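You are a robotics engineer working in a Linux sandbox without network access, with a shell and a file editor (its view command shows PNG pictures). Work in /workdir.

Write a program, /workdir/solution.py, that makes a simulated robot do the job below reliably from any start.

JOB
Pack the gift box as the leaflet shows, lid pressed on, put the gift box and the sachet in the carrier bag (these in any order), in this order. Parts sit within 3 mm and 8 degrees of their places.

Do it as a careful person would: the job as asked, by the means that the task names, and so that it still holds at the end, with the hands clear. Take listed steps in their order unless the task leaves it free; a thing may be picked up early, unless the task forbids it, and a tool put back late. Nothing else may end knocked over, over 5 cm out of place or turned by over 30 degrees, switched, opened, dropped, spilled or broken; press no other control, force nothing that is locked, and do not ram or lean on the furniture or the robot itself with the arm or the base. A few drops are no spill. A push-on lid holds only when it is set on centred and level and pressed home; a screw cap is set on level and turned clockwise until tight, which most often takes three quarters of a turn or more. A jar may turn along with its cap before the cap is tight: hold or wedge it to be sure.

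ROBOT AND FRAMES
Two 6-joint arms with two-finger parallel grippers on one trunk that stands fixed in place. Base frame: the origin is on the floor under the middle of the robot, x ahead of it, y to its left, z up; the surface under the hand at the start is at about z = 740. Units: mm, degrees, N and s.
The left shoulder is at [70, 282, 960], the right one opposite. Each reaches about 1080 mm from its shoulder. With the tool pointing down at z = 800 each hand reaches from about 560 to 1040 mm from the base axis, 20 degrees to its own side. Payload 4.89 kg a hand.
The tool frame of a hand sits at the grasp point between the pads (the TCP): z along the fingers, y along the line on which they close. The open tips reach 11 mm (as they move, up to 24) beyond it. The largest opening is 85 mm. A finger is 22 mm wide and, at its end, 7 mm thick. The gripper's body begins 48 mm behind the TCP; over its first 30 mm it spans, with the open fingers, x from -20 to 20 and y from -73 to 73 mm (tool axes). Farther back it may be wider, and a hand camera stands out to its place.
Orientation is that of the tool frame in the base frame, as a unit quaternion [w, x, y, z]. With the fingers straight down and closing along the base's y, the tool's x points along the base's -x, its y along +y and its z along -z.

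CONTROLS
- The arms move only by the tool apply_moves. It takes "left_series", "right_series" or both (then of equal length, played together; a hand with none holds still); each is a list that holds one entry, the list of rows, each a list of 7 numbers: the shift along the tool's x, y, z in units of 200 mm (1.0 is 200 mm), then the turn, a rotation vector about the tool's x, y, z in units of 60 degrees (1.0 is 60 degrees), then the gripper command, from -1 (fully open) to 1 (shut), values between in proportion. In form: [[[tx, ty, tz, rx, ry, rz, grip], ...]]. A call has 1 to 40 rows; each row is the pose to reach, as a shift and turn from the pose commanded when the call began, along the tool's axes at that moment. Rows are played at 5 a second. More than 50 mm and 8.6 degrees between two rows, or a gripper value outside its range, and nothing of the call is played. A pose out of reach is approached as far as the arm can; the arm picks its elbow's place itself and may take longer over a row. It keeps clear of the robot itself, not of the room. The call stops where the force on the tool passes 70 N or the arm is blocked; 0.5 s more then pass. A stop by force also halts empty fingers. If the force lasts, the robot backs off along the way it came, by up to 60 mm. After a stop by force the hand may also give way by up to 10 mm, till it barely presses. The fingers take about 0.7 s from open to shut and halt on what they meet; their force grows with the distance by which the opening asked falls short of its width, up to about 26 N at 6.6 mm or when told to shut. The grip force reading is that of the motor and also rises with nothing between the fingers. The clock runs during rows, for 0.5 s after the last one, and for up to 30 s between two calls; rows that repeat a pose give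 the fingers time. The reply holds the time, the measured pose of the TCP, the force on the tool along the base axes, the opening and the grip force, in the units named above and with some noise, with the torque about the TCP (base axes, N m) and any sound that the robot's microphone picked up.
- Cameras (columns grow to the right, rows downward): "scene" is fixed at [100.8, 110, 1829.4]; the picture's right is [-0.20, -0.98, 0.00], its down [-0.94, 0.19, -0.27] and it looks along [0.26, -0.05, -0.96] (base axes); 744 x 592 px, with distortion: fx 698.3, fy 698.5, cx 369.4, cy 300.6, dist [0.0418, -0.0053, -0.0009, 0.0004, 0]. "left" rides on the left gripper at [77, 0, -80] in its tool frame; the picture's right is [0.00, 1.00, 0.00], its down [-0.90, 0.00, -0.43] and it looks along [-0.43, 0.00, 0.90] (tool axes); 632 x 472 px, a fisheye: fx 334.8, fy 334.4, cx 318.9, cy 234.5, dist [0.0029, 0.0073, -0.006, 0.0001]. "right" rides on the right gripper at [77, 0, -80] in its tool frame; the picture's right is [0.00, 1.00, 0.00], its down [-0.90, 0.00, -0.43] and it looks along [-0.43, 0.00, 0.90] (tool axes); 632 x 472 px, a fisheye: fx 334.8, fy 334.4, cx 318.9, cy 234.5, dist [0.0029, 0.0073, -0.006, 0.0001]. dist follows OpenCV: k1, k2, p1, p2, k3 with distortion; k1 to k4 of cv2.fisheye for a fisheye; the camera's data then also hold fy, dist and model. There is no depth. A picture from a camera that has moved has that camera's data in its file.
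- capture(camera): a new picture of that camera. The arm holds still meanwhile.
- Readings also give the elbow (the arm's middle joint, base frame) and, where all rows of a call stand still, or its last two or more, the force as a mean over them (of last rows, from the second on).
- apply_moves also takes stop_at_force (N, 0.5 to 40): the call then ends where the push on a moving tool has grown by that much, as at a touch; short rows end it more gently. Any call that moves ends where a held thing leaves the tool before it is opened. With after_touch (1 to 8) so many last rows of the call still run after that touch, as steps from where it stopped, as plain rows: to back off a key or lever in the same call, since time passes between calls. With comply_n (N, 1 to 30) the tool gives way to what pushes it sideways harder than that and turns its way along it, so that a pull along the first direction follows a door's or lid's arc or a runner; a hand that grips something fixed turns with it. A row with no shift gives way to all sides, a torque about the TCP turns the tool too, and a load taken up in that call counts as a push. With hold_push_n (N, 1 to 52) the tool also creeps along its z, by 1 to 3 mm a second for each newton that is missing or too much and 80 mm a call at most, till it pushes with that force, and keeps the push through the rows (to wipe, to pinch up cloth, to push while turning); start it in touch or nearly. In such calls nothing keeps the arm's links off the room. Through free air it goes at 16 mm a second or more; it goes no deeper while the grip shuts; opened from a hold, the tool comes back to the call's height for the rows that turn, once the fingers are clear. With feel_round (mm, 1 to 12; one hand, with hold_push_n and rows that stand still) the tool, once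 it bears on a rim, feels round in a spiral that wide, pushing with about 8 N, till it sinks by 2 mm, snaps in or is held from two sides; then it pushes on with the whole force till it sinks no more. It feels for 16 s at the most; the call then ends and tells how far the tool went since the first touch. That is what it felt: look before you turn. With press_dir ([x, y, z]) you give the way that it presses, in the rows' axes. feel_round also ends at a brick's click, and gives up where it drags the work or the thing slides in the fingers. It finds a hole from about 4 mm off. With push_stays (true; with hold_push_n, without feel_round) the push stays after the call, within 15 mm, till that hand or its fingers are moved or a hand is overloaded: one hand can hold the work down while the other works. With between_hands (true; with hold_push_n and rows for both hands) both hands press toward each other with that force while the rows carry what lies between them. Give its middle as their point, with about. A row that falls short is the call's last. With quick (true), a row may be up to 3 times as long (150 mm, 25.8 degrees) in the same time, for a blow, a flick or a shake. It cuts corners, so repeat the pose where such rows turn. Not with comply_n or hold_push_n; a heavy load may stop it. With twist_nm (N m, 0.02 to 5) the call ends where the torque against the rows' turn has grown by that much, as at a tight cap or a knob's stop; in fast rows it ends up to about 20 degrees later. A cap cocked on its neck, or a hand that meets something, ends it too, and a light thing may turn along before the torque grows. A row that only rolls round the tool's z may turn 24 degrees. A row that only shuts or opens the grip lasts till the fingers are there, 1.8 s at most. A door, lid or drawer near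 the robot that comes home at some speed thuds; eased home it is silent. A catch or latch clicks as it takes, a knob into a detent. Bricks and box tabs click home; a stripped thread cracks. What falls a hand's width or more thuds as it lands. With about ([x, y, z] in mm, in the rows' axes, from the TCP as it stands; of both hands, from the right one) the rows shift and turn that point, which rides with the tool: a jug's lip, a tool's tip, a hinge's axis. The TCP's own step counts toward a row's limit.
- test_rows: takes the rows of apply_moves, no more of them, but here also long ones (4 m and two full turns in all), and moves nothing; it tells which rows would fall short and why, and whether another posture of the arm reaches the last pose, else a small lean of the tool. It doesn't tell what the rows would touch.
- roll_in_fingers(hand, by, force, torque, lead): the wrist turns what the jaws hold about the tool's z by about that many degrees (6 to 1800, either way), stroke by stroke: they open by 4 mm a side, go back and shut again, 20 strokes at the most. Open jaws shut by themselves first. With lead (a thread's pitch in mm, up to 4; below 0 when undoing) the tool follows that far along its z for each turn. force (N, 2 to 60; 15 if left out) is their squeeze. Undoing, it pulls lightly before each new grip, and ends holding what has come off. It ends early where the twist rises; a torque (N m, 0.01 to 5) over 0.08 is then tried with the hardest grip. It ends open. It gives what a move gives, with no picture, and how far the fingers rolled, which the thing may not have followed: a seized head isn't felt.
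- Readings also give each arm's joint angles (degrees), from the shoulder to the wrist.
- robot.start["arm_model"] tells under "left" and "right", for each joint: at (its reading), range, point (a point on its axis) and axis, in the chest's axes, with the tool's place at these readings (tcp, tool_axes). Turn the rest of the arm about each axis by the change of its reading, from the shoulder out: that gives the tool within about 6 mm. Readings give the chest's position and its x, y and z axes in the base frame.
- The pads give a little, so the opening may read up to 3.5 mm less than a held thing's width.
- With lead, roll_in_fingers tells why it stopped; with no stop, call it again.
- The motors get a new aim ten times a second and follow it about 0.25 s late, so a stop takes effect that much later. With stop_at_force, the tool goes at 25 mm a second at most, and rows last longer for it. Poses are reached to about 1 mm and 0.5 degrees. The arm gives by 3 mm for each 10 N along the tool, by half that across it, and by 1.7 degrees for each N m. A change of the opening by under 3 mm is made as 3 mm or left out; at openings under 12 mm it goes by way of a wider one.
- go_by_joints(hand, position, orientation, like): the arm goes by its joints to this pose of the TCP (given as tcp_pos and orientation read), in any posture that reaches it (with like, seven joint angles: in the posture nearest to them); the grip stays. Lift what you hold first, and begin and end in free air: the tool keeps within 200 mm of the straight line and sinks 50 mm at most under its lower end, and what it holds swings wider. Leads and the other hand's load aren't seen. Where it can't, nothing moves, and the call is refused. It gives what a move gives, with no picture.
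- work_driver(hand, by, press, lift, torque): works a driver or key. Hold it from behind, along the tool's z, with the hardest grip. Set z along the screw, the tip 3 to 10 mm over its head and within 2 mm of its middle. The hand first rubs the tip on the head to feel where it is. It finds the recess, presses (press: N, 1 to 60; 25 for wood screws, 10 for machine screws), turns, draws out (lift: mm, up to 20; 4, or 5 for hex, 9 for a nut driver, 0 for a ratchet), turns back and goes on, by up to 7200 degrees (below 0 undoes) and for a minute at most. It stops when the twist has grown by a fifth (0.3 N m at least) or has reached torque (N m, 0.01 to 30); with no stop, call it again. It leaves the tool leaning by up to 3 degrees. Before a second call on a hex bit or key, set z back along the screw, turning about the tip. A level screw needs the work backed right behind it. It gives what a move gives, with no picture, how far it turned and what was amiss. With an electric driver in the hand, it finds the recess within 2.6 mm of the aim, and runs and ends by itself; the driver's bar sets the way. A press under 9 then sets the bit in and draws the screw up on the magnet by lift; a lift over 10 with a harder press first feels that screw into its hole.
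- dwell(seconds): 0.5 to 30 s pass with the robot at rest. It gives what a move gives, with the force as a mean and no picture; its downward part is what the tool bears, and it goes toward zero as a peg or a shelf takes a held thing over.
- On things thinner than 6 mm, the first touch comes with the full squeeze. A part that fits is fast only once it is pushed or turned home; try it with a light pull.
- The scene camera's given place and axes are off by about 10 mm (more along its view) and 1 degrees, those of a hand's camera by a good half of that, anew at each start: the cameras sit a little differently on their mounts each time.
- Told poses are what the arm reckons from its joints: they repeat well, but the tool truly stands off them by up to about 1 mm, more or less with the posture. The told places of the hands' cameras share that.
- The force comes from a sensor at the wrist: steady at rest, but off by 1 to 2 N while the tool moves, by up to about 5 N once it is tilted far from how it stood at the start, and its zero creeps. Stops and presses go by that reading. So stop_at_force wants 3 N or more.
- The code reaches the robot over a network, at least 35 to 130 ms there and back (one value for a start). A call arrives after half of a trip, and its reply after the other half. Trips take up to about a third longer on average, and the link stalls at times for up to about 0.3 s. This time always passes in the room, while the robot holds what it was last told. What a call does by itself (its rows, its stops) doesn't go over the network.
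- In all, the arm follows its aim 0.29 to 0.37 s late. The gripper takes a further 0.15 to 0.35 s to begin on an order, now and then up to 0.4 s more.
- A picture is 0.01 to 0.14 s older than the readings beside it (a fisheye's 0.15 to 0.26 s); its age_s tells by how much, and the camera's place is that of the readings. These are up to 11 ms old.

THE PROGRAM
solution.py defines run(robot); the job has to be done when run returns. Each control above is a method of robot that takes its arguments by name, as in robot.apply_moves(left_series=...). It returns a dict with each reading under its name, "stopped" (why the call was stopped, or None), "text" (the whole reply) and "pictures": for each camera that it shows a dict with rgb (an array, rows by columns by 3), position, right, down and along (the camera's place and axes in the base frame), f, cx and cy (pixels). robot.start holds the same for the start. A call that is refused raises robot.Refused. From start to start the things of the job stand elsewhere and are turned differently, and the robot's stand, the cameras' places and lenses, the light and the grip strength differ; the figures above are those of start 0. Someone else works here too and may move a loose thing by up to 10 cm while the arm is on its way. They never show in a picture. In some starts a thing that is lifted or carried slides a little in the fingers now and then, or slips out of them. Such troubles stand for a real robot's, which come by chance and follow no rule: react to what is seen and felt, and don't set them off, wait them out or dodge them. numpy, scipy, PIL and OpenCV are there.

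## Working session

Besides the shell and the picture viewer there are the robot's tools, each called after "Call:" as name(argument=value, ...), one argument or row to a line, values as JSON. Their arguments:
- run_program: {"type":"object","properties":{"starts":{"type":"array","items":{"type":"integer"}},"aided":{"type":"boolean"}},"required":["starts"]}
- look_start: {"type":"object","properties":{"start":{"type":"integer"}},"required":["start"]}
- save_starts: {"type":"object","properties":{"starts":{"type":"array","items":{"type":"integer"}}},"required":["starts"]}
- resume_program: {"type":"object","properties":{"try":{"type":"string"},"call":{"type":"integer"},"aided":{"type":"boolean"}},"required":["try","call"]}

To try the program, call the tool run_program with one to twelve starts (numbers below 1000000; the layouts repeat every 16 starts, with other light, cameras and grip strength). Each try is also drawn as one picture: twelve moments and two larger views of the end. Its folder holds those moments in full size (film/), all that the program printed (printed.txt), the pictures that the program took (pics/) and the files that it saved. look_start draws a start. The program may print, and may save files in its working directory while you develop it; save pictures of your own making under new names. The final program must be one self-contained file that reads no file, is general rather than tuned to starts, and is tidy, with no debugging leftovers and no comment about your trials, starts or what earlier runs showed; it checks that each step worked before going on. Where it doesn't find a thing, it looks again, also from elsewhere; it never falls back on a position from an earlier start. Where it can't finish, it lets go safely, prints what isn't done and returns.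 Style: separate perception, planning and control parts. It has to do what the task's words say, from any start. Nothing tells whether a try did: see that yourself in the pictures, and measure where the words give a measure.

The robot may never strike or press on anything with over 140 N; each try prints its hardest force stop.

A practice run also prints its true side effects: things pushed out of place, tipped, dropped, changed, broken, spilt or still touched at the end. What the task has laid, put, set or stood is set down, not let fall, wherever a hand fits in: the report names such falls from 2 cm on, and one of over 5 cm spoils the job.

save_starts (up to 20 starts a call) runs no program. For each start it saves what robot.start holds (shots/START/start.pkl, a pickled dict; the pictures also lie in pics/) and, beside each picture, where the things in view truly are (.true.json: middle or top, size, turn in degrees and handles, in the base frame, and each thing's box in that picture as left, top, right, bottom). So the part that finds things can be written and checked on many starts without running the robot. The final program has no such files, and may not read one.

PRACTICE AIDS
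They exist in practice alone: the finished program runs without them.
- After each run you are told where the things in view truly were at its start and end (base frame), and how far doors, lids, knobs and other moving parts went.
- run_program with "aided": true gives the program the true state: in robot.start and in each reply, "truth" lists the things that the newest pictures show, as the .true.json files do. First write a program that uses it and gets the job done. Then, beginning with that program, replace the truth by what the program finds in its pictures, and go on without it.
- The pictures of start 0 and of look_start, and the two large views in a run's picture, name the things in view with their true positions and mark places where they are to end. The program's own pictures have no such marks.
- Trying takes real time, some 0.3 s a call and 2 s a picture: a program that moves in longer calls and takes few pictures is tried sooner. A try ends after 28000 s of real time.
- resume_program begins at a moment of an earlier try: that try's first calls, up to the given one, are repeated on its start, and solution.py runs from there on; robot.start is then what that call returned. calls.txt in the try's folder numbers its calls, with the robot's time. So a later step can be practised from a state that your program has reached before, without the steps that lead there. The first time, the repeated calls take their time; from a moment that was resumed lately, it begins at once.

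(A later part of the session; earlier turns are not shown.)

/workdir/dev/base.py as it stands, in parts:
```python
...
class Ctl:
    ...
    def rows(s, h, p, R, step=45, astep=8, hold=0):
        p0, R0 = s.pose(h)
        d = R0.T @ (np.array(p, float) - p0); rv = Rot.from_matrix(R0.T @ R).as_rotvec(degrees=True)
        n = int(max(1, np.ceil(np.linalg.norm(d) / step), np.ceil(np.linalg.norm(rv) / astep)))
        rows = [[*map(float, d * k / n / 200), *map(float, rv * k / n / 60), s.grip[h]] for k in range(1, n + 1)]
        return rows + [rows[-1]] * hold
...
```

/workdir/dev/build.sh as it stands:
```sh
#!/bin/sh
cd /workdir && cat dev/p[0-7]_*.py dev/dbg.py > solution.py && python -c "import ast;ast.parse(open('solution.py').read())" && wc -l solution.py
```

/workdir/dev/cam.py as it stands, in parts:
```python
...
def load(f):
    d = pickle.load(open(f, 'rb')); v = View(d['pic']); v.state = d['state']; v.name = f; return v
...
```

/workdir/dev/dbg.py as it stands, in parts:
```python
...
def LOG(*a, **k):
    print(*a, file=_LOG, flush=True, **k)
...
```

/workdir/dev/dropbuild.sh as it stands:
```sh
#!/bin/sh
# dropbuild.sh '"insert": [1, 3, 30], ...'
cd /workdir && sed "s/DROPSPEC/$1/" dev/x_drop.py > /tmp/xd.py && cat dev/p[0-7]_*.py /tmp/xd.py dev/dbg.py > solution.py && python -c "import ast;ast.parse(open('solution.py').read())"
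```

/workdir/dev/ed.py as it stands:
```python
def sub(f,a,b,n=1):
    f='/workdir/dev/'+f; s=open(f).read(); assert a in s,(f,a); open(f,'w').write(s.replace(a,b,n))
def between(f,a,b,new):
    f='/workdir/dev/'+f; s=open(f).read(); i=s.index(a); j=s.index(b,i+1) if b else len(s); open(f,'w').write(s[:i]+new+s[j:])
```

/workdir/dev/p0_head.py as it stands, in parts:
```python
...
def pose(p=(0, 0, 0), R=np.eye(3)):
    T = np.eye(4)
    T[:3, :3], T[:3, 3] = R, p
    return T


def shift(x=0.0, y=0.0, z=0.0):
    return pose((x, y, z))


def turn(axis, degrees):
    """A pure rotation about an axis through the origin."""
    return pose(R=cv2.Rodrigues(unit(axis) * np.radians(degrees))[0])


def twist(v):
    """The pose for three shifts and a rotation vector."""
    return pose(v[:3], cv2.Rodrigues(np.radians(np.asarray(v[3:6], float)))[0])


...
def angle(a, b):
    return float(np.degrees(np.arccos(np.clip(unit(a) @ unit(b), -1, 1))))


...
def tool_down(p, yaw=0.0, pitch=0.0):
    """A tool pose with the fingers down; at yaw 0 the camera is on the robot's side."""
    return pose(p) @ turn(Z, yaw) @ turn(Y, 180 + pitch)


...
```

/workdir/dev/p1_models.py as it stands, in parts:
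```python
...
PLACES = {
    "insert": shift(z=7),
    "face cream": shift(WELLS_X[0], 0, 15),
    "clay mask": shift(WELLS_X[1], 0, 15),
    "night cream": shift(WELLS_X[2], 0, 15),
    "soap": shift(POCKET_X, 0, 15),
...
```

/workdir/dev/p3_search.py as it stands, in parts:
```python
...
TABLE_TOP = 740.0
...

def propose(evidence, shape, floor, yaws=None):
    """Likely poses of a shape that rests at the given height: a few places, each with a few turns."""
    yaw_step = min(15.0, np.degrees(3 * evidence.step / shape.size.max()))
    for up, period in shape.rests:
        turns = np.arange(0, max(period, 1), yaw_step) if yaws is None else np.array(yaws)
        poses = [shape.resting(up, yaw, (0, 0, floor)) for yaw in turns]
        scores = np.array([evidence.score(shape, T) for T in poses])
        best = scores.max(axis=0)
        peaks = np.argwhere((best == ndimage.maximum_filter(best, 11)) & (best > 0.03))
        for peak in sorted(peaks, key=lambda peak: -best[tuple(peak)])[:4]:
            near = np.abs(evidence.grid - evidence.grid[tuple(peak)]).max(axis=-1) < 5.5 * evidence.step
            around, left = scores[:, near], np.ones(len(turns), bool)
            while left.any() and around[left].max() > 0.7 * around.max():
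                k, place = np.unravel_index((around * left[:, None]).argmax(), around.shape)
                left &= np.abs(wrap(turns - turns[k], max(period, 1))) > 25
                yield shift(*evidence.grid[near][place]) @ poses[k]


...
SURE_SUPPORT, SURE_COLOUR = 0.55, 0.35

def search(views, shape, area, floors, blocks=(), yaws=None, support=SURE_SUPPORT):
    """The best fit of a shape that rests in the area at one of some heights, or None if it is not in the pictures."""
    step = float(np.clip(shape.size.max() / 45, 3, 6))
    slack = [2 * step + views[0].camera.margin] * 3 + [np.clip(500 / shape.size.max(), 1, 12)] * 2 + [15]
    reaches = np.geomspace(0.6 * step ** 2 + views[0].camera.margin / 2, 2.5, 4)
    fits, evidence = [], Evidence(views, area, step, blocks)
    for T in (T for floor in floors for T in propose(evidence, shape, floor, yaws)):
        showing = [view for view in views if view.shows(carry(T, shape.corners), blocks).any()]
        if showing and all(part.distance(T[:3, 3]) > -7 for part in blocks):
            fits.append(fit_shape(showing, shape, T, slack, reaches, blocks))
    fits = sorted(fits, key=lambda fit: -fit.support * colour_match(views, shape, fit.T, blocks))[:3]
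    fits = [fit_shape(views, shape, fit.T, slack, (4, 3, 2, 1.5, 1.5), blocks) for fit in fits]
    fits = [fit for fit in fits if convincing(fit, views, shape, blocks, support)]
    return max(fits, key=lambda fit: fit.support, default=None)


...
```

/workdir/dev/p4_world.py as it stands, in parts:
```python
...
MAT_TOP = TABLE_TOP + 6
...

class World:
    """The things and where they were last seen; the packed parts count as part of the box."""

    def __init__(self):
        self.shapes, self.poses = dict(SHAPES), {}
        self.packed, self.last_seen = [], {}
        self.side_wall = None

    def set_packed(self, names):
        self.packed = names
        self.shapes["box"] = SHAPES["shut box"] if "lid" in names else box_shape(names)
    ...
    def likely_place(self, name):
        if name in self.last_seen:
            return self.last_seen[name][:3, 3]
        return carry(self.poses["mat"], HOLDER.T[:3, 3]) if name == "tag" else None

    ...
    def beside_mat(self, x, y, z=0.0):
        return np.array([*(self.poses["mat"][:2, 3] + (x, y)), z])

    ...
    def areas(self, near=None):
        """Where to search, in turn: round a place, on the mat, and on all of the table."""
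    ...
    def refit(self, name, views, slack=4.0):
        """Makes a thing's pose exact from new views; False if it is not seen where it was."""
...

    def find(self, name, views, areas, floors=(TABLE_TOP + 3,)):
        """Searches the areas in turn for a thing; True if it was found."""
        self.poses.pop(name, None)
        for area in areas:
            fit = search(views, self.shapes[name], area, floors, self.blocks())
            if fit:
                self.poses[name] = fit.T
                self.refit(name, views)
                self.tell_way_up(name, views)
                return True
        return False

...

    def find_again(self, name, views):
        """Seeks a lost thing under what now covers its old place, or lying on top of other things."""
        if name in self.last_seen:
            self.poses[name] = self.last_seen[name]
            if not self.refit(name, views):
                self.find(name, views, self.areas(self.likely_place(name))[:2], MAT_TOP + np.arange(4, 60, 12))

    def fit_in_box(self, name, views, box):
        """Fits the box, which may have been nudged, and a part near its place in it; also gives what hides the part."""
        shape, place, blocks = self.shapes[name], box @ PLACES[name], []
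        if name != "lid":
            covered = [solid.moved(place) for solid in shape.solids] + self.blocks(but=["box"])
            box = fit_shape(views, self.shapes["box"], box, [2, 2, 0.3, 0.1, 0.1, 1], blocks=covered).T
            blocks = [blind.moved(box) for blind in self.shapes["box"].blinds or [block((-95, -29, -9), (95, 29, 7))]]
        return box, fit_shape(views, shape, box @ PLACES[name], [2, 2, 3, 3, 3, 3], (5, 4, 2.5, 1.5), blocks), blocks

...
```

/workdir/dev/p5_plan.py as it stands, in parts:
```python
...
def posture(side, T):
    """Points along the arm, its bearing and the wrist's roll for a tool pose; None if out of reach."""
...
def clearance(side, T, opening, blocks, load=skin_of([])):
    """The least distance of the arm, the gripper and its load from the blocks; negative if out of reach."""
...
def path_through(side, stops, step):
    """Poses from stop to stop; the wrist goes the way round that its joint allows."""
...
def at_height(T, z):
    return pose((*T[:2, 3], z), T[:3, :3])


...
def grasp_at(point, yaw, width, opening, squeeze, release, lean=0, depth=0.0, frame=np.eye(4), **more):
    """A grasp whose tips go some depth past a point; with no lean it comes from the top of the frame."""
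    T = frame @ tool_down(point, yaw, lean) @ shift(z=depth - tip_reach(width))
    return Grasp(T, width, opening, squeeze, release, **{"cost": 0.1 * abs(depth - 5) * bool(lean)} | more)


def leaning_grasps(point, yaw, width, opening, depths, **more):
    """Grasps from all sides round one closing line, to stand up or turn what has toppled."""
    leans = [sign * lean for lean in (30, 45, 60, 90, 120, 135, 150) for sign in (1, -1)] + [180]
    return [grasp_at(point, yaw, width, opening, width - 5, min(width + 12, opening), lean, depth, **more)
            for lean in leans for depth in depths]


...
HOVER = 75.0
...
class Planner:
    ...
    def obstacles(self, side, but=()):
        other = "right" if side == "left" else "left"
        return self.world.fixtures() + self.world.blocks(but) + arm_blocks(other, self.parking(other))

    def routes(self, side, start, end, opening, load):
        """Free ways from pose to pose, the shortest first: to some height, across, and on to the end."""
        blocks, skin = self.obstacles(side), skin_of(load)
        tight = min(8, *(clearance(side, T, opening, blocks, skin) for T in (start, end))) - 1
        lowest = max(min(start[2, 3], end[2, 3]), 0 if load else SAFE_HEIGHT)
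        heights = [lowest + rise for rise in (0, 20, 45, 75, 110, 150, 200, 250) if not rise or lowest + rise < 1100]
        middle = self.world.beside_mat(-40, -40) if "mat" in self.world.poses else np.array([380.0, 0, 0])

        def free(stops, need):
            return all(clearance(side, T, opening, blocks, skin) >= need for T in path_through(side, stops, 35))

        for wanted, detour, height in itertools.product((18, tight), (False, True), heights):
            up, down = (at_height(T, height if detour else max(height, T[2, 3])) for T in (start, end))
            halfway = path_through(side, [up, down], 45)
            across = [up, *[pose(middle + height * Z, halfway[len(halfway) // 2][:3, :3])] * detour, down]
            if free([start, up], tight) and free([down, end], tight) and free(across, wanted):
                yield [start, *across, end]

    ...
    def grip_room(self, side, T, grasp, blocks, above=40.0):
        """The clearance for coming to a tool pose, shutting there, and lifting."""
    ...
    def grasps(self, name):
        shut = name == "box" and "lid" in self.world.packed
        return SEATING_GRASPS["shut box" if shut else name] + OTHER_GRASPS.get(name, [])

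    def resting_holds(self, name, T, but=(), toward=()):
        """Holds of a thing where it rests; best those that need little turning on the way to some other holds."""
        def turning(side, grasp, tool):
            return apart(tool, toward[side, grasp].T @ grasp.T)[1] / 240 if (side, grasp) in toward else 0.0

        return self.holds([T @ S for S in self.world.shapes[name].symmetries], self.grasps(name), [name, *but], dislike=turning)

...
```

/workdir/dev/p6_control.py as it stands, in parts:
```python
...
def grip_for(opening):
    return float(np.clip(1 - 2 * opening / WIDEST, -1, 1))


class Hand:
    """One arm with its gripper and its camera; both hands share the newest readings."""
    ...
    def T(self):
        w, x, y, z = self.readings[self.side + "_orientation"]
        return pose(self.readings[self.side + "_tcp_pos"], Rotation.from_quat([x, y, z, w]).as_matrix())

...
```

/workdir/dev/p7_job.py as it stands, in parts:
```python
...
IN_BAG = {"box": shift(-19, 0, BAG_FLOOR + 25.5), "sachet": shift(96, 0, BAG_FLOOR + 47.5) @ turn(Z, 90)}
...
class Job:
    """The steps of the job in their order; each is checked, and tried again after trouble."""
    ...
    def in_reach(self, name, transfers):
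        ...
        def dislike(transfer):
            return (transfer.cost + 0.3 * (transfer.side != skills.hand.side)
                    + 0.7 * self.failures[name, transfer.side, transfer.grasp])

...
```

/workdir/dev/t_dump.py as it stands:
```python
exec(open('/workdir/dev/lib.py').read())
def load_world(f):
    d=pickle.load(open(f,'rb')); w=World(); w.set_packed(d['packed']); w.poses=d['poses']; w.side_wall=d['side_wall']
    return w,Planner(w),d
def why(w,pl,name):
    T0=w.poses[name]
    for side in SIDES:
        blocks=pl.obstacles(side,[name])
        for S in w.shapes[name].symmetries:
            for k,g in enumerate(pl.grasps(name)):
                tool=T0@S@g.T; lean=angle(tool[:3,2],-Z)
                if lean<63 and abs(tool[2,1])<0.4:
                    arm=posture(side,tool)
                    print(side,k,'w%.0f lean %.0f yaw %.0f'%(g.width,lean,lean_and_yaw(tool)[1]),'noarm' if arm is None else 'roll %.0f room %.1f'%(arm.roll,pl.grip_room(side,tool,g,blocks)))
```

```bash
cd /workdir && cat > /tmp/t1.py <<'EOF'
exec(open('/workdir/dev/t_dump.py').read())
w,pl,d=load_world('runs/021_start9/w225.pkl')
T0=w.poses['soap']
blocks=pl.obstacles('left',['soap'])
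for lean in (33,36,38,40,45,50):
  for depth in (4,0,-2,-4,-6):
    best=None
    for sgn in (1,-1):
      for l in (90+sgn*lean,-90+sgn*lean):
        g=grasp_at((0,0,0),0,32,48,27,44,l,depth)
        for S in w.shapes['soap'].symmetries:
            tool=T0@S@g.T
            if angle(tool[:3,2],-Z)<63 and posture('left',tool) and abs(posture('left',tool).roll)<90:
                arm=posture('left',tool)
                rooms=[round(min(clearance('left',A,op,[b]) for A,op in ((tool,48),(tool,32),(tool@shift(z=-HOVER),48),(shift(z=40)@tool,32))),1) for b in blocks]
                print(lean,depth,round(pl.grip_room('left',tool,g,blocks),1),sorted(zip(rooms,range(99)))[:3])
EOF
python3 /tmp/t1.py
```

```text
36 4 -0.4 [(np.float64(-2.0), 0), (np.float64(2.3), 1), (np.float64(60.0), 18)]
36 0 1.2 [(np.float64(1.2), 0), (np.float64(2.1), 1), (np.float64(60.9), 18)]
36 -2 2.5 [(np.float64(2.5), 1), (np.float64(2.8), 0), (np.float64(61.4), 18)]
36 -4 2.7 [(np.float64(2.7), 1), (np.float64(4.5), 0), (np.float64(61.9), 18)]
36 -6 2.0 [(np.float64(2.0), 1), (np.float64(6.1), 0), (np.float64(62.5), 18)]
38 4 -0.6 [(np.float64(-2.2), 0), (np.float64(1.8), 1), (np.float64(52.6), 18)]
38 0 0.9 [(np.float64(0.9), 0), (np.float64(2.0), 1), (np.float64(53.4), 18)]
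38 -2 2.1 [(np.float64(2.1), 1), (np.float64(2.5), 0), (np.float64(53.9), 18)]
38 -4 2.7 [(np.float64(2.7), 1), (np.float64(4.1), 0), (np.float64(54.4), 18)]
38 -6 1.8 [(np.float64(1.8), 1), (np.float64(5.6), 0), (np.float64(55.0), 18)]
40 4 -0.9 [(np.float64(-2.5), 0), (np.float64(1.5), 1), (np.float64(45.2), 18)]
40 0 0.6 [(np.float64(0.6), 0), (np.float64(2.0), 1), (np.float64(45.9), 18)]
40 -2 1.6 [(np.float64(1.6), 1), (np.float64(2.1), 0), (np.float64(46.4), 18)]
40 -4 2.8 [(np.float64(2.8), 1), (np.float64(3.7), 0), (np.float64(46.9), 18)]
40 -6 1.7 [(np.float64(1.7), 1), (np.float64(5.2), 0), (np.float64(47.4), 18)]
45 4 -1.5 [(np.float64(-2.9), 0), (np.float64(1.3), 1), (np.float64(26.5), 18)]
45 0 -0.1 [(np.float64(-0.1), 0), (np.float64(2.1), 1), (np.float64(27.1), 18)]
45 -2 0.9 [(np.float64(0.9), 1), (np.float64(1.3), 0), (np.float64(27.5), 18)]
45 -4 1.5 [(np.float64(1.5), 1), (np.float64(2.7), 0), (np.float64(27.9), 18)]
45 -6 1.8 [(np.float64(1.8), 1), (np.float64(4.1), 0), (np.float64(28.3), 18)]
50 4 -2.0 [(np.float64(-3.3), 0), (np.float64(1.4), 1), (np.float64(7.8), 18)]
50 0 -0.7 [(np.float64(-0.7), 0), (np.float64(1.0), 1), (np.float64(8.1), 18)]
50 -2 0.5 [(np.float64(0.5), 0), (np.float64(1.1), 1), (np.float64(8.4), 18)]
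50 -4 0.1 [(np.float64(0.1), 1), (np.float64(1.8), 0), (np.float64(8.8), 18)]
50 -6 1.4 [(np.float64(1.4), 1), (np.float64(3.1), 0), (np.float64(9.2), 18)]
```

```bash
cd /workdir && grep -n -B14 -A2 "^no way" runs/021_start11/log.txt | cut -c1-260 | head -60;  grep -n -B10 -A2 "^no way" runs/020_start10/log.txt | cut -c1-260 | head -40
```

```text
303-night cream refit 9 [np.float64(0.79), np.float64(0.79)] 364 col 0.63 moved [-0.08  0.13  0.02] err [ 0.  -0.4  0. ] tilt 90.0
304-soap refit 9 [np.float64(0.81), np.float64(0.81)] 966 col 0.90 moved [-0.83 -0.3   0.19] err [-1.1 -0.2 -0. ] tilt 0.0
305-tag refit 9 [np.float64(0.88), np.float64(0.87)] 470 col 1.01 moved [ 0.33 -0.29 -0.02] err [-0.3  0.1  0.1] tilt 0.0
306-print lead 0.000 upright 1.00
307-clay mask refit 9 [np.float64(0.72), np.float64(0.71)] 1004 col 0.99 moved [ 0.12  0.18 -0.56] err [-0.5  0.4  0.2] tilt 0.0
308-===== pack the clay mask 2 
309-clay mask transfers 2 [('right', -0.1, True), ('left', 0.7, True)]
310-#254 t442.2 left  [268.2, 689.4, 1080.5] F [0.5, -0.3, 0.1] w 23.6 0.0  
311-#258 t449.1 right  [300.7, 45.7, 919.0] F [-0.2, -1.7, 1.0] w 0.0 26.5  
312-#259 t452.5 right  [297.0, 163.4, 878.5] F [0.2, -1.4, 1.7] w 0.0 25.8  
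313-#260 capture right
314-clay mask refit 1 [np.float64(0.75), np.float64(0.72)] 141 col 1.00 moved [-0.91  0.19 -0.44] err [-1.4  0.6 -0.2] tilt 0.0
315-clay mask newest 0.73 141
316-#261 t454.5 right  [297.0, 163.4, 878.6] F [0.1, -1.6, 1.7] w 52.4 0.0  
317:no way from [297.  163.4 878.6] (array([-1.68, 14.86,  0.  ]), -173.2942202072198) to [283.55 161.62 870.69] (array([-0.,  0.,  0.]), 97.16990540074703)
318-TROUBLE there is no free way for the right hand w261.pkl
319-===== pack the clay mask 3 recover
--
332-lid refit 4 [np.float64(0.91), np.float64(0.53), np.float64(0.37)] 539 col 1.02 moved [-0.33  0.26  0.48] err [-1.2  0.5  1. ] tilt 6.5
333-rim 0 -97 upright 0.99
334-sachet refit 4 [np.float64(0.66), np.float64(0.65)] 357 col 0.86 moved [-0.25  0.95 -0.15] err [-0.2  0.9 -0.5] tilt 0.0
335-clay mask refit 4 [np.float64(0.74), np.float64(0.72)] 437 col 1.00 moved [0.18 0.4  0.03] err [-1.3  1.  -0.2] tilt 0.0
336-night cream refit 4 [np.float64(0.81), np.float64(0.81)] 152 col 0.61 moved [-0.79  0.89 -0.03] err [-0.7  0.5 -0. ] tilt 90.0
337-soap refit 4 [np.float64(0.77), np.float64(0.75)] 301 col 0.90 moved [-0.71  0.8  -0.26] err [-1.8  0.6 -0.3] tilt 0.0
338-tag refit 4 [np.float64(0.94), np.float64(0.92)] 268 col 1.01 moved [-0.92  0.61 -0.05] err [-1.2  0.7  0. ] tilt 0.0
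339-print lead 0.000 upright 1.00
340-===== pack the clay mask 3 
341-clay mask transfers 2 [('right', 0.0, True), ('left', 0.7, True)]
342-#280 t496.4 right  [296.3, 164.5, 877.7] F [-0.2, -1.1, 1.2] w 52.4 0.1  
343-#281 capture right
344-clay mask refit 1 [np.float64(0.73), np.float64(0.71)] 141 col 1.00 moved [-0.19 -0.42 -0.03] err [-1.5  0.6 -0.2] tilt 0.0
345-clay mask newest 0.71 141
346:no way from [296.3 164.5 877.7] (array([-1.96, 14.95,  0.  ]), -172.01817380314046) to [283.54 161.61 870.7 ] (array([ 0.,  0., -0.]), 98.74735796188361)
347-TROUBLE there is no free way for the right hand w281.pkl
348-===== pack the clay mask 4 recover
667-TRUTH soap [482.0, -257.0, 764.0] -> [480.0, -260.0, 764.0] 0
668-TRUTH tag [483.0, -234.0, 764.0] -> [481.0, -237.0, 764.0] 0
669-TRUTH lid [482.0, -310.0, 770.0] -> [479.0, -313.0, 770.0] 0
670-#537 t940.6 left  [484.8, -225.4, 1033.0] F [-0.9, -0.7, -0.3] w 2.3 18.3  
671-#538 test left hand would fall short: row 6, 7, 8, 9, 10 (row 6: joint 3 at its end (1 is at the shoulder); short by 17.0 mm and 0.0 degrees; no clear posture reaches the last pose from here)
672-#539 test left hand would fall short: row 7, 8, 9, 10, 11, 12 (row 7: joint 3 at its end (1 is at the shoulder); short by 26.0 mm and 0.0 degrees; no clear posture reaches the last pose from here)
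673-#540 test left hand would fall short: row 8, 9, 10, 11, 12, 13, 14, 15, 16 (row 8: joint 3 at its end (1 is at the shoulder); short by 11.0 mm and 0.0 degrees; no clear posture reaches the last pose from here)
674-#541 test left hand would fall short: row 33, 34, 35, 36, 37, 38 (row 33: joint 3 at its end (1 is at the shoulder); short by 21.0 mm and 0.0 degrees; no clear posture reaches the last pose from here)
675-#542 test left hand would fall short: row 32, 33, 34, 35, 36, 37, 38, 39 (row 32: joint 3 at its end (1 is at the shoulder); short by 7.0 mm and 0.0 degrees; no clear posture reaches the last pose from here)
676-#543 test left hand would fall short: row 18, 19, 20, 21, 22 (row 18: joint 3 at its end (1 is at the shoulder); short by 43.0 mm and 0.0 degrees; no clear posture reaches the last pose from here)
677:no way from [ 484.8 -225.4 1033. ] (array([ 0.  , -0.11,  0.  ]), -179.88540847917102) to [ 484.91 -419.05 1032.94] (array([ 0.  , -0.11,  0.  ]), 179.9070133474466)
678-TROUBLE there is no free way for the left hand w543.pkl
679-===== put the sachet into the bag 1 recover
```

```bash
cd /workdir && cat > /tmp/t1.py <<'EOF'
exec(open('/workdir/dev/t_dump.py').read())
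w,pl,d=load_world('runs/021_start11/w261.pkl')
start=d['T']; end=tool_down((283.55,161.62,870.69),97.17)
blocks=pl.obstacles('right')
print(posture('right',start).roll,posture('right',end).roll, [clearance('right',T,52,blocks) for T in (start,end)])
for h in (880,955,1030):
    up,down=at_height(start,h),at_height(end,h)
    print(h,[round(clearance('right',T,52,blocks)) for T in path_through('right',[start,up,down,end],35)])
    hw=path_through('right',[up,down],45); m=pose(w.beside_mat(-40,-40)+h*Z,hw[len(hw)//2][:3,:3])
    print(h,[round(clearance('right',T,52,blocks)) for T in path_through('right',[start,up,m,down,end],35)])
EOF
python3 /tmp/t1.py
```

```text
-136.23914329261885 -40.61327324941452 [np.float64(57.9282683453616), np.float64(8.82807833067838)]
880 [58, 57, 56, 55, 52, 50, 46, 43, 39, 36, 32, 28, 25, 21, 18, 15, 13, 10, 9, 7, 7, 6, 9]
880 [58, 59, 64, 71, 71, 74, 74, 72, 72, 74, 75, 75, 76, 75, 72, 70, 69, 73, 58, 38, 22, 11, 6, 9]
955 [56, 52, 46, 43, 43, 42, 42, 40, 38, 35, 31, 27, 23, 19, 14, 10, 6, 3, -1, -4, -6, -8, -10, -11, -11, -8, -2, 5, 9]
955 [56, 52, 46, 43, 45, 50, 58, 66, 75, 78, 82, 86, 89, 92, 94, 95, 96, 98, 101, 83, 61, 40, 20, 4, -7, -11, -8, -2, 5, 9]
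1030 [57, 53, 48, 39, 32, 27, 26, 25, 25, 23, 22, 20, 18, 16, 14, 12, 10, 5, 1, -4, -8, -12, -15, -18, -21, -23, -24, -24, -23, -19, -14, -6, 1, 7, 9]
1030 [57, 53, 48, 39, 32, 27, 26, 27, 32, 39, 48, 57, 61, 65, 69, 73, 76, 78, 79, 79, 81, 84, 66, 45, 24, 5, -10, -20, -24, -23, -19, -14, -6, 1, 7, 9]
```

```bash
cd /workdir && cat > /tmp/e.py <<'EOF'
exec(open('/workdir/dev/ed.py').read())
sub('p7_job.py','+ 0.7 * self.failures','+ 1.2 * self.failures')
sub('p5_plan.py','''        for wanted, detour, height in itertools.product((18, tight), (False, True), heights):
''','''        for wanted, detour, height in itertools.product(dict.fromkeys((18, tight, min(tight, 3))), (False, True), heights):
''')
sub('p5_plan.py','''            if free([start, up], tight) and free([down, end], tight) and free(across, wanted):
''','''            if all(free(stops, min(tight, wanted)) for stops in ([start, up], [down, end])) and free(across, wanted):
''')
sub('p5_plan.py','''min(width + 12, opening), lean, depth, **more)
''','''min(width + 12, opening), lean, depth, scrape=1.5, **more)
''')
EOF
python3 /tmp/e.py && sh dev/build.sh && cat > /tmp/t1.py <<'EOF'
exec(open('/workdir/dev/t_dump.py').read())
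w,pl,d=load_world('runs/021_start11/w261.pkl')
start=d['T']; end=tool_down((283.55,161.62,870.69),97.17)
print([len(r) for r in pl.routes('right',start,end,52,[])])
w,pl,d=load_world('runs/021_start9/w225.pkl')
print([(k[0],round(h.cost,1), angle((h.T@k[1].T)[:3,2],-Z)) for k,h in pl.resting_holds('soap',w.poses['soap']).items()])
EOF
python3 /tmp/t1.py; cat dev/t_plan.py; timeout 550 python3 dev/t_plan.py "[16,17,25,26,27,30]"
```

```text
2287 solution.py
[4, 5]
[('left', np.float64(2.7), 44.99950261539632)]
exec(open('/workdir/dev/lib.py').read())
def desc(t):
    a,b=t.start@t.grasp.T,t.end@t.grasp.T
    return '%s%s(c%.1f%s)'%(t.side[0].upper(),'' if t.final else '>%d,%d,T%d'%(*t.end[:2,3],angle(t.end[:3,2],Z)),t.cost,'' if max(angle(a[:3,2],-Z),angle(b[:3,2],-Z))<25 else ' lean %d/%d'%(angle(a[:3,2],-Z),angle(b[:3,2],-Z)))
def plan(w, pl, n):
    seq=[]
    for k in range(4):
        goal = pl.seat_holds(n) if n in PLACES else pl.bag_holds(n, IN_BAG[n], ABOVE_BAG)
        start = pl.resting_holds(n,w.poses[n],toward=goal)
        T = sorted(links(start, goal, final=True) or pl.relays(n,start,goal), key=lambda t:t.cost)
        if not T: seq.append('NONE(start %d goal %d)'%(len(start),len(goal))); break
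        seq.append(desc(T[0])); w.poses[n]=T[0].end
        if T[0].final: break
    return seq
def advance(w, n):
    if n=='insert': w.poses['box']=w.poses[n]@inverse(PLACES[n])
    if n in PLACES: w.set_packed(w.packed+[n])
    if n=='lid': w.poses['box']=w.poses['box']@SHUT_BOX
    w.poses.pop(n)
def world_of(s):
    w=true_world(s); B=w.poses['bag']; w.poses['bag']=B@turn(Z,180) if B[1,0]<0 else B
    return w, Planner(w)
if __name__=='__main__':
  for s in eval(sys.argv[1]):
    w,pl=world_of(s); t0=time.time(); o=[]
    for n in list(PLACES)+['box','sachet']:
        o.append(n[:3]+' '+' '.join(plan(w,pl,n))); advance(w,n)
    print(s%16,'%.0fs'%(time.time()-t0),'|'.join(o),flush=True)
0 12s ins L(c0.2)|fac L(c0.3)|cla L(c0.4)|nig L(c0.5)|soa R(c0.1)|tag R(c0.7)|lid L(c0.3)|box R(c0.9)|sac L>365,2,T99(c7.7) L>365,2,T0(c3.4 lean 54/44) R(c0.2)
1 12s ins R(c0.2)|fac L(c-0.1)|cla L(c-0.1)|nig L(c-0.1)|soa L(c0.3)|tag R(c0.6)|lid R(c0.3)|box R(c0.8)|sac L>396,-44,T99(c7.7) L>396,-44,T0(c3.4 lean 54/44) R(c0.2)
9 25s ins L(c0.7)|fac L(c-0.4)|cla L(c-0.4)|nig L(c-0.4)|soa L>419,3,T89(c12.8 lean 45/44) R>374,-57,T0(c3.6 lean 30/59) L(c0.1)|tag R(c0.4)|lid L(c0.6)|box R(c0.8)|sac R(c1.8)
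10 29s ins R(c0.2)|fac L(c-0.1)|cla L>389,251,T89(c7.4) L>539,161,T0(c2.1 lean 44/45) L(c-0.1)|nig L(c0.1)|soa L(c0.0)|tag R(c0.6)|lid R(c0.3)|box R(c0.9)|sac L(c1.9)
11 43s ins R(c0.2)|fac L(c0.5)|cla L>351,-77,T0(c0.5 lean 19/30) R(c-0.1)|nig L>351,-77,T89(c6.2) L>351,-77,T0(c2.2 lean 44/44) R(c-0.1)|soa R(c-0.1)|tag R(c0.5)|lid L(c0.4)|box R(c0.8)|sac R(c0.6)
14 17s ins R(c0.1)|fac R(c-0.0)|cla R(c-0.2)|nig R(c-0.1)|soa R>484,0,T0(c3.7 lean 44/45) R(c-0.0)|tag R(c0.6)|lid L(c0.3)|box R(c0.8)|sac L(c0.8)
```

```bash
cd /workdir && cat > /tmp/e.py <<'EOF'
exec(open('/workdir/dev/ed.py').read())
sub('p3_search.py','''def propose(evidence, shape, floor, yaws=None):''','''def propose(evidence, shape, floor, rests, yaws):''')
sub('p3_search.py','''    for up, period in shape.rests:
        turns''','''    for up, period in rests:
        turns''')
sub('p3_search.py','''def search(views, shape, area, floors, blocks=(), yaws=None, support=SURE_SUPPORT):''','''def search(views, shape, area, floors, blocks=(), rests=None, yaws=None, support=SURE_SUPPORT):''')
sub('p3_search.py','''propose(evidence, shape, floor, yaws)):''','''propose(evidence, shape, floor, rests or shape.rests, yaws)):''')
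sub('p4_world.py','''    def find(self, name, views, areas, floors=(TABLE_TOP + 3,)):''','''    def find(self, name, views, areas, floors=(TABLE_TOP + 3,), rests=None):''')
sub('p4_world.py','''area, floors, self.blocks())''','''area, floors, self.blocks(), rests)''')
between('p4_world.py','    def find_again(','    def fit_in_box(','''    def find_again(self, name, views):
        """Seeks a lost thing under what now covers its old place, lying on top of other things, or leaning on them."""
        if name in self.last_seen:
            self.poses[name], near = self.last_seen[name], self.areas(self.likely_place(name))[:2]
            if not self.refit(name, views) and not self.find(name, views, near, MAT_TOP + np.arange(4, 60, 12)):
                self.find(name, views, near, MAT_TOP + np.arange(0, 25, 12), LEANING)

''')
sub('p4_world.py','''

class World:''','''LEANING = [(turn(axis, tilt)[:3, 2], 360) for axis, tilt in ((X, 15), (X, 30), (X, 45), (X, 60), (X, 75), (Y, 8), (Y, 16))]


class World:''')
EOF
python3 /tmp/e.py && cat > dev/x_drop.py <<'EOF'

import random as _rnd, os as _os
_DROPS = {DROPSPEC}
MOST_TROUBLES = 10
_plain_send = Hand._send
_STATE = {"job": None, "rows": 0, "load": None, "at": 0}
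def _send_with_drops(self, rows, **options):
    job = _STATE["job"]; load = job and job.skills.load
    if load is not _STATE["load"]:
        _STATE.update(load=load, rows=0, at=_rnd.randint(*_DROPS[load.name][1:3]) if load and load.name in _DROPS else 0)
    moving = any(abs(v) > 1e-6 for r in rows for v in r[:6])
    if load and moving and load.name in _DROPS and _DROPS[load.name][0] > 0 and not options and load.grasp in job.planner.grasps(load.name)[:1]:
        spec = _DROPS[load.name]
        k = _STATE["at"] - _STATE["rows"]
        if len(spec) > 3:   # "near": drop at that distance from the goal
            w = job.world
            goal = (w.poses["box"] @ PLACES[load.name] if load.name in PLACES else w.poses["bag"] @ IN_BAG[load.name])[:2, 3] if ("box" if load.name in PLACES else "bag") in w.poses else np.zeros(2)
            ds = [np.linalg.norm((self.T @ twist(np.array([*np.multiply(r[:3], 200), *np.multiply(r[3:6], 60)])) @ load.T)[:2, 3] - goal) for r in rows]
            k = next((i for i, d in enumerate(ds) if d < _STATE["at"]), 99)
        _STATE["rows"] += len(rows)
        if k < len(rows):
            k = max(k, 0)
            spec[0] -= 1
            wide = grip_for(min(self.opening + 16, 85))
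            LOG(">>> DROP", load.name, "row", _STATE["at"])
            if len(spec) > 3:
                _plain_send(self, [list(r) for r in rows[:k + 1]])
            else:
                part = [list(r) for r in rows[:min(k + 4, 40)]]
                for r in part[k:]: r[6] = wide
                _plain_send(self, part)
            _plain_send(self, [[0.0] * 6 + [wide]] * 4)
            _plain_send(self, [[0.0] * 6 + [grip_for(self.asked)]] * 4)
            return "the held thing left the tool"
    return _plain_send(self, rows, **options)
Hand._send = _send_with_drops
def run(robot):
    job = _STATE["job"] = Job(robot)
    job.run()
EOF
sh dev/dropbuild.sh '"lid": [2, 12, 70, "near"], "clay mask": [1, 5, 40, "near"]'
```

```text
(no output)
```

Call:
run_program(
  starts=[2,3,9,12],
  aided=true,
)

```text
start 2: the program ran to its end; ended at 1092 s after 591 calls; force stops 0; side effects: none; picture: runs/023_start2/film.png
truly, at the start (base frame, mm): gift box middle [613.0, -43.0, 755.0], turned -96.0 degrees; black box insert middle [511.0, 18.0, 758.0], turned -90.0 degrees; mini face cream pot middle [588.0, 379.0, 764.0], turned -148.0 degrees; mini clay mask pot middle [368.0, 152.0, 763.0], turned 99.0 degrees; mini night cream pot middle [438.0, 256.0, 766.0], turned 146.0 degrees; pink guest soap middle [387.0, 279.0, 766.0], turned -155.0 degrees; small thank-you tag middle [506.0, 163.0, 766.0], turned -90.0 degrees; gold box lid middle [428.0, 18.0, 767.0], turned -90.0 degrees; carrier bag middle [531.0, -322.0, 802.0]; sachet middle [620.0, 245.0, 794.0], turned 61.0 degrees; lip balm leaflet middle [739.0, 75.0, 1480.0], turned -90.0 degrees
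truly, at the end (base frame, mm): gift box middle [647.0, -46.0, 755.0], turned -90.0 degrees; black box insert middle [650.0, -47.0, 762.0], turned -90.0 degrees; mini face cream pot middle [653.0, 20.0, 769.0], turned -124.0 degrees; mini clay mask pot middle [656.0, -24.0, 780.0], turned 130.0 degrees; mini night cream pot middle [651.0, -64.0, 770.0], turned -148.0 degrees; pink guest soap middle [652.0, -99.0, 769.0], turned -90.0 degrees; small thank-you tag middle [651.0, -123.0, 770.0], turned 180.0 degrees; gold box lid middle [470.0, 3.0, 767.0], turned -90.0 degrees; carrier bag middle [531.0, -322.0, 802.0]; sachet middle [620.0, 245.0, 794.0], turned 61.0 degrees; red tape gun middle [540.0, 727.0, 769.0], turned 10.0 degrees
Trying to pack the insert: the insert is not where it was.
Trying to pack the clay mask: what the hand held has slipped out.
Trying to pack the lid: what the hand held has slipped out.
Trying to pack the lid: the box is not where it was.
Trying to pack the lid: the lid does not go into its place.
Trying to pack the lid: there was no room to take the lid.
Trying to pack the lid: there was no room to take the lid.
Trying to pack the lid: there was no room to take the lid.
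Trying to pack the lid: there was no room to take the lid.
Trying to pack the lid: there was no room to take the lid.
Trying to pack the lid: there was no room to take the lid.
Trying to pack the lid: there was no room to take the lid.
Not done: pack the lid, press the lid on, put the box into the bag, put the sachet into the bag

start 3: the program ran to its end; ended at 1063 s after 624 calls; force stops 0; side effects: none; picture: runs/023_start3/film.png
truly, at the start (base frame, mm): gift box middle [601.0, -104.0, 755.0], turned 83.0 degrees; black box insert middle [504.0, -123.0, 758.0], turned -92.0 degrees; mini face cream pot middle [388.0, 38.0, 766.0], turned 48.0 degrees; mini clay mask pot middle [530.0, 159.0, 766.0], turned 30.0 degrees; mini night cream pot middle [443.0, 99.0, 766.0], turned -102.0 degrees; pink guest soap middle [599.0, 65.0, 766.0], turned 64.0 degrees; small thank-you tag middle [503.0, 22.0, 766.0], turned -92.0 degrees; gold box lid middle [382.0, -151.0, 767.0], turned -102.0 degrees; carrier bag middle [531.0, -472.0, 802.0]; sachet middle [614.0, 175.0, 794.0], turned -86.0 degrees
truly, at the end (base frame, mm): gift box middle [533.0, -490.0, 749.0], turned 90.0 degrees; black box insert middle [534.0, -489.0, 756.0], turned -90.0 degrees; mini face cream pot middle [535.0, -424.0, 764.0], turned 59.0 degrees; mini clay mask pot middle [535.0, -465.0, 764.0], turned 56.0 degrees; mini night cream pot middle [533.0, -508.0, 764.0], turned -100.0 degrees; pink guest soap middle [534.0, -544.0, 764.0], turned 90.0 degrees; small thank-you tag middle [533.0, -566.0, 764.0], turned -180.0 degrees; gold box lid middle [533.0, -490.0, 770.0], turned -90.0 degrees; carrier bag middle [533.0, -473.0, 802.0]; sachet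 middle [533.0, -376.0, 788.0], turned -180.0 degrees; red tape gun middle [540.0, 577.0, 769.0], turned 10.0 degrees
truly, parts that move: white carton right bottom flap turns from 90 (shut) to 0 (open) degrees: -0 at the start, -0 to -0 on the way, -0 at the end; white carton back bottom flap turns from 90 (shut) to 0 (open) degrees: 0 at the start, 0 to 0 on the way, 0 at the end; white carton right wall turns from 90 (shut) to 0 (open) degrees: 2 at the start, 2 to 2 on the way, 2 at the end; white carton back wall turns from 90 (shut) to 0 (open) degrees: 178 at the start, 178 to 178 on the way, 178 at the end
Trying to pack the clay mask: what the hand held has slipped out.
Trying to pack the lid: what the hand held has slipped out.
Trying to pack the lid: what the hand held has slipped out.
Trying to pack the lid: what the hand held has slipped out.
The job is done.

start 9: the program ran to its end; ended at 590 s after 334 calls; force stops 0; side effects: none; picture: runs/023_start9/film.png
truly, at the start (base frame, mm): gift box middle [400.0, 122.0, 755.0], turned -178.0 degrees; black box insert middle [357.0, -16.0, 758.0], turned -95.0 degrees; mini face cream pot middle [389.0, 284.0, 766.0], turned -162.0 degrees; mini clay mask pot middle [259.0, 146.0, 766.0], turned 116.0 degrees; mini night cream pot middle [512.0, 357.0, 760.0], turned -75.0 degrees; pink guest soap middle [201.0, 301.0, 748.0], turned 85.0 degrees; small thank-you tag middle [350.0, 208.0, 766.0], turned -91.0 degrees; gold box lid middle [248.0, -1.0, 767.0], turned -91.0 degrees; carrier bag middle [381.0, -272.0, 802.0]; sachet middle [414.0, 383.0, 794.0], turned -33.0 degrees; lip balm leaflet middle [589.0, 125.0, 1480.0], turned -90.0 degrees; travel set leaflet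 middle [694.0, 125.0, 1480.0], turned -90.0 degrees; gift box leaflet middle [619.0, 67.0, 873.0], turned -90.0 degrees
truly, at the end (base frame, mm): gift box middle [402.0, 122.0, 755.0], turned -179.0 degrees; black box insert middle [402.0, 123.0, 762.0], turned 1.0 degrees; mini face cream pot middle [336.0, 120.0, 770.0], turned -160.0 degrees; mini clay mask pot middle [419.0, 125.0, 781.0], turned 24.0 degrees; mini night cream pot middle [512.0, 357.0, 760.0], turned -75.0 degrees; pink guest soap middle [201.0, 301.0, 748.0], turned 85.0 degrees; small thank-you tag middle [350.0, 208.0, 766.0], turned -91.0 degrees; gold box lid middle [248.0, -1.0, 767.0], turned -91.0 degrees; carrier bag middle [381.0, -272.0, 802.0]; sachet middle [414.0, 383.0, 794.0], turned -33.0 degrees; red tape gun middle [390.0, 777.0, 769.0], turned 10.0 degrees
Trying to pack the clay mask: what the hand held has slipped out.
Trying to pack the clay mask: there was no room to take the clay mask.
Trying to pack the clay mask: there was no room to take the clay mask.
Trying to pack the clay mask: there was no room to take the clay mask.
Trying to pack the clay mask: there was no room to take the clay mask.
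Trying to pack the clay mask: there was no room to take the clay mask.
Trying to pack the clay mask: there was no room to take the clay mask.
Trying to pack the clay mask: there was no room to take the clay mask.
Trying to pack the clay mask: there was no room to take the clay mask.
Trying to pack the clay mask: there was no room to take the clay mask.
Not done: pack the clay mask, pack the night cream, pack the soap, pack the tag, pack the lid, press the lid on, put the box into the bag, put the sachet into the bag

start 12: the program ran to its end; ended at 1102 s after 658 calls; force stops 0; side effects: none; picture: runs/023_start12/film.png
truly, at the start (base frame, mm): gift box middle [527.0, -85.0, 755.0], turned -92.0 degrees; black box insert middle [447.0, -82.0, 758.0], turned -92.0 degrees; mini face cream pot middle [319.0, 153.0, 763.0], turned 125.0 degrees; mini clay mask pot middle [514.0, 90.0, 766.0], turned 118.0 degrees; mini night cream pot middle [316.0, 93.0, 763.0], turned 169.0 degrees; pink guest soap middle [472.0, 288.0, 760.0], turned 137.0 degrees; small thank-you tag middle [448.0, 63.0, 766.0], turned -92.0 degrees; gold box lid middle [344.0, -75.0, 767.0], turned -92.0 degrees; carrier bag middle [481.0, -422.0, 802.0]; sachet middle [373.0, 262.0, 794.0], turned 98.0 degrees
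truly, at the end (base frame, mm): gift box middle [597.0, -82.0, 753.0], turned -91.0 degrees; black box insert middle [599.0, -81.0, 760.0], turned -91.0 degrees; mini face cream pot middle [601.0, -15.0, 768.0], turned 172.0 degrees; mini clay mask pot middle [603.0, -58.0, 779.0], turned 146.0 degrees; mini night cream pot middle [600.0, -100.0, 768.0], turned -173.0 degrees; pink guest soap middle [599.0, -135.0, 768.0], turned 90.0 degrees; small thank-you tag middle [599.0, -158.0, 768.0], turned 179.0 degrees; gold box lid middle [475.0, -64.0, 767.0], turned 135.0 degrees; carrier bag middle [481.0, -422.0, 802.0]; sachet middle [373.0, 262.0, 794.0], turned 98.0 degrees; white carton right bottom flap middle [389.0, 858.0, 744.0], turned to -0.0 degrees (shut 90.0, open 0.0); red tape gun middle [490.0, 627.0, 769.0], turned 10.0 degrees; white carton back bottom flap middle [385.0, 894.0, 751.0], turned to 0.0 degrees (shut 90.0, open 0.0); white carton right wall middle [471.0, 858.0, 744.0], turned to 2.0 degrees (shut 90.0, open 0.0); white carton back wall middle [471.0, 894.0, 751.0], turned to 178.0 degrees (shut 90.0, open 0.0)
truly, parts that move: white carton right bottom flap turns from 90 (shut) to 0 (open) degrees: -0 at the start, -0 to -0 on the way, -0 at the end; white carton back bottom flap turns from 90 (shut) to 0 (open) degrees: 0 at the start, 0 to 0 on the way, 0 at the end; white carton right wall turns from 90 (shut) to 0 (open) degrees: 2 at the start, 2 to 2 on the way, 2 at the end; white carton back wall turns from 90 (shut) to 0 (open) degrees: 178 at the start, 178 to 178 on the way, 178 at the end
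Trying to pack the clay mask: what the hand held has slipped out.
Trying to pack the lid: what the hand held has slipped out.
Trying to pack the lid: what the hand held has slipped out.
Trying to pack the lid: the box is not where it was.
Trying to pack the lid: there was no room to take the lid.
Trying to pack the lid: there was no room to take the lid.
Trying to pack the lid: there was no room to take the lid.
Trying to pack the lid: there was no room to take the lid.
Trying to pack the lid: there was no room to take the lid.
Trying to pack the lid: there was no room to take the lid.
Trying to pack the lid: there was no room to take the lid.
Not done: pack the lid, press the lid on, put the box into the bag, put the sachet into the bag
```

```bash
cd /workdir && for s in 2 12 9; do echo "=== $s"; awk '/>>> DROP clay/{f=1} f&&/pack the night cream/{exit} f' runs/023_start$s/log.txt | grep -v '^#' | grep -E "clay|DROP|=====|TROUBLE|box" | cut -c1-200 | head -24; done
```

```text
=== 2
>>> DROP clay mask row 22
TROUBLE what the hand held has slipped out w197.pkl
===== pack the clay mask 1 recover
clay mask SEAT [-0.31 -0.13  1.56  0.78 -0.9   0.07] rise 1.9 s 0.50 471 col 0.40
=== 12
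>>> DROP clay mask row 18
TROUBLE what the hand held has slipped out w169.pkl
===== pack the clay mask 1 recover
clay mask SEAT [-0.77 -1.41  0.22 -2.28  0.06 -0.  ] rise 0.9 s 0.36 520 col 0.37
=== 9
>>> DROP clay mask row 16
TROUBLE what the hand held has slipped out w155.pkl
===== pack the clay mask 1 recover
clay mask SEAT [-0.8  -0.12 -3.17 -0.55  1.    0.14] rise -2.8 s 0.40 643 col 0.08
box refit 9 [np.float64(0.8), np.float64(0.79)] 2679 col 0.75 moved [0.17 0.1  0.18] err [ 0.1  0.9 -0.1] tilt 0.0
clay mask refit 9 [np.float64(0.12)] 774 col 0.09 moved [-0.72 -0.78 -0.3 ] err [-50.3  -2.2  64.6] tilt 11.3
clay mask refit 9 [np.float64(0.85)] 18 col 1.00 moved [-0.02  0.08  0.02] err [145.2 -36.4   0.8] tilt 91.7
===== pack the clay mask 1 
clay mask transfers 0 []
clay mask transfers 0 []
box transfers 0 []
TROUBLE there was no room to take the clay mask w184.pkl
===== pack the clay mask 2 recover
box refit 6 [np.float64(0.79), np.float64(0.8)] 1438 col 0.76 moved [-0.1   0.09  0.33] err [0.  1.  0.3] tilt 0.0
===== pack the clay mask 2 
clay mask transfers 0 []
clay mask transfers 0 []
box transfers 0 []
TROUBLE there was no room to take the clay mask w202.pkl
===== pack the clay mask 3 recover
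box refit 6 [np.float64(0.77), np.float64(0.77)] 1865 col 0.70 moved [-0.03  0.18 -0.16] err [-0.   1.2  0.1] tilt 0.0
===== pack the clay mask 3 
clay mask transfers 0 []
clay mask transfers 0 []
```

```bash
cd /workdir && cat dev/lib.py | head -80
```

```text
import glob, pickle, json, sys, time, os
src = ''.join(open(f).read() for f in sorted(glob.glob('/workdir/dev/p[0-9]*_*.py')))
exec(compile(src, 'sol', 'exec'), globals())
np.set_printoptions(precision=2, suppress=True, linewidth=170)
NAMES = {'gift box': 'box', 'black box insert': 'insert', 'mini face cream pot': 'face cream', 'mini clay mask pot': 'clay mask', 'mini night cream pot': 'night cream', 'pink guest soap': 'soap', 'small thank-you tag': 'tag', 'gold box lid': 'lid', 'sachet': 'sachet', 'carrier bag': 'bag'}
def truth_of(s):
    out = {}
    for c in ('scene', 'left', 'right'):
        for t in json.load(open(f'/workdir/shots/{s % 16}/pics/000_{c}.true.json'))['things']:
            if t['name'] in NAMES: out.setdefault(NAMES[t['name']], t)
    return out
def tpose(t): return pose(t['centre']) @ turn(Z, t.get('yaw', -90))
def toolpose(st, h):
    q = st[h + '_orientation']; return pose(st[h + '_tcp_pos'], Rotation.from_quat(list(q[1:]) + [q[0]]).as_matrix())
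def loadview(f, cam, w=85):
    d = pickle.load(open(f, 'rb'))
    if 'png' in d['pic']: d['pic']['rgb'] = cv2.imdecode(d['pic']['png'], 1)
    v = View(d['pic'], cam[d['side']] if isinstance(cam, dict) else cam, d.get('opening', w)); v.rgb = d['pic']['rgb']; v.truth = d.get('truth'); v.side = d.get('side'); return v
def overlay(view, items, scale=3, size=None, centre=None, gamma=0.8, blocks=()):
    im = cv2.resize((255 * np.clip(view.raw / 255, 0, 1) ** gamma).astype(np.uint8)[..., ::-1].copy(), None, fx=scale, fy=scale, interpolation=cv2.INTER_CUBIC)
    for shape, T in items:
        e = find_edges(view, shape, T, 1.5, blocks)
        for uv, w, o in zip(view.pixels(e.points), e.weight / e.expected, e.offset):
            cv2.circle(im, tuple(int(round(x * 4)) for x in (uv + 0.5) * scale - 0.5), 4, (0, 255, 0) if w > 0.3 and abs(o) < 1 else (0, 0, 255), -1, shift=2)
    if size:
        c = (view.pixels(items[0][1][:3, 3]) if centre is None else np.array(centre)) * scale
        im = cv2.getRectSubPix(im, size, (float(c[0]), float(c[1])))
    return im
def mosaic(ims, cols, f='/tmp/a.png'):
    ims = list(ims)
    while len(ims) % cols: ims.append(ims[0] * 0)
    cv2.imwrite(f, np.vstack([np.hstack(ims[k:k + cols]) for k in range(0, len(ims), cols)]))
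def survey_dir(s): return glob.glob(f'/workdir/runs/0[01][09]_start{s}')[0]
def survey(s, cams=None):
    cams = cams or {'left': Camera(), 'right': Camera()}
    V = [loadview(f, cams) for f in sorted(glob.glob(survey_dir(s) + '/v*.pkl'))]
    tr = {}
    for v in V:
        for t in v.truth:
            tr.setdefault({**NAMES, 'gift kit board': 'mat', 'gift box leaflet': 'leaflet'}.get(t['name'], t['name']), t)
    return cams, V[:7], V[7:], tr
def calibrated(s):
    c = pickle.load(open('/workdir/dev/cal_survey.pkl', 'rb'))[s]
    return survey(s, {h: Camera(T, margin=2) for h, T in c.items()})
def true_pose(n, t):
    T = tpose(t)
    if n == 'mat': T[2, 3] = 743
    if n == 'leaflet': T = shift(-23, 0, 1) @ T @ turn(X, 60)
    return T
QUIET = [True]
def LOG(*a, **k):
    if not QUIET[0]: print(*a, **k)
def ERR(name, T): return T[:3, 3].round(1)
def true_world(s):
    """World from the survey pictures of start s (16..31)."""
    f = f'/workdir/dev/world{s}.pkl'
    w = World()
    if not os.path.exists(f):
        cams, VL, VR, tr = calibrated(s)
        balance_colours(cams['left'], VL[:4], [(250, 600), (-100, 350)])
        for n in ('mat', 'leaflet'): w.poses[n] = true_pose(n, tr[n])
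        w.poses['bag'] = true_pose('bag', tr['bag'])
        for n in ['box', 'insert', 'lid', 'sachet', 'clay mask', 'night cream', 'soap', 'face cream', 'tag']:
            assert w.find(n, VL, w.areas(tr[n]['centre'])[(1 if n in ('box', 'insert', 'lid', 'sachet') else 0):]), n
        pickle.dump(w.poses, open(f, 'wb'))
    w.poses = pickle.load(open(f, 'rb')); w.side_wall = w.poses['bag'][1, 3] - 262
    return w
def run_cams(d):
    """Cameras as calibrated in a run's log."""
    import re
    cams = {'left': Camera(), 'right': Camera()}
    for l in open(d + '/log.txt'):
        if l.startswith('calibrated'):
            a = [np.array(x.split(), float) for x in re.findall(r'\[([-\d\.\s]+)\]', l)[:3]]
            cams[l.split()[1]] = Camera(pose(a[0][:3], twist(a[0])[:3, :3]), a[2], 2.0)
    return cams
def run_views(d, nums, cams=None):
    cams = cams or run_cams(d)
    return [loadview(f'{d}/v{n:03d}.pkl', cams) for n in nums]
def truths(V):
```

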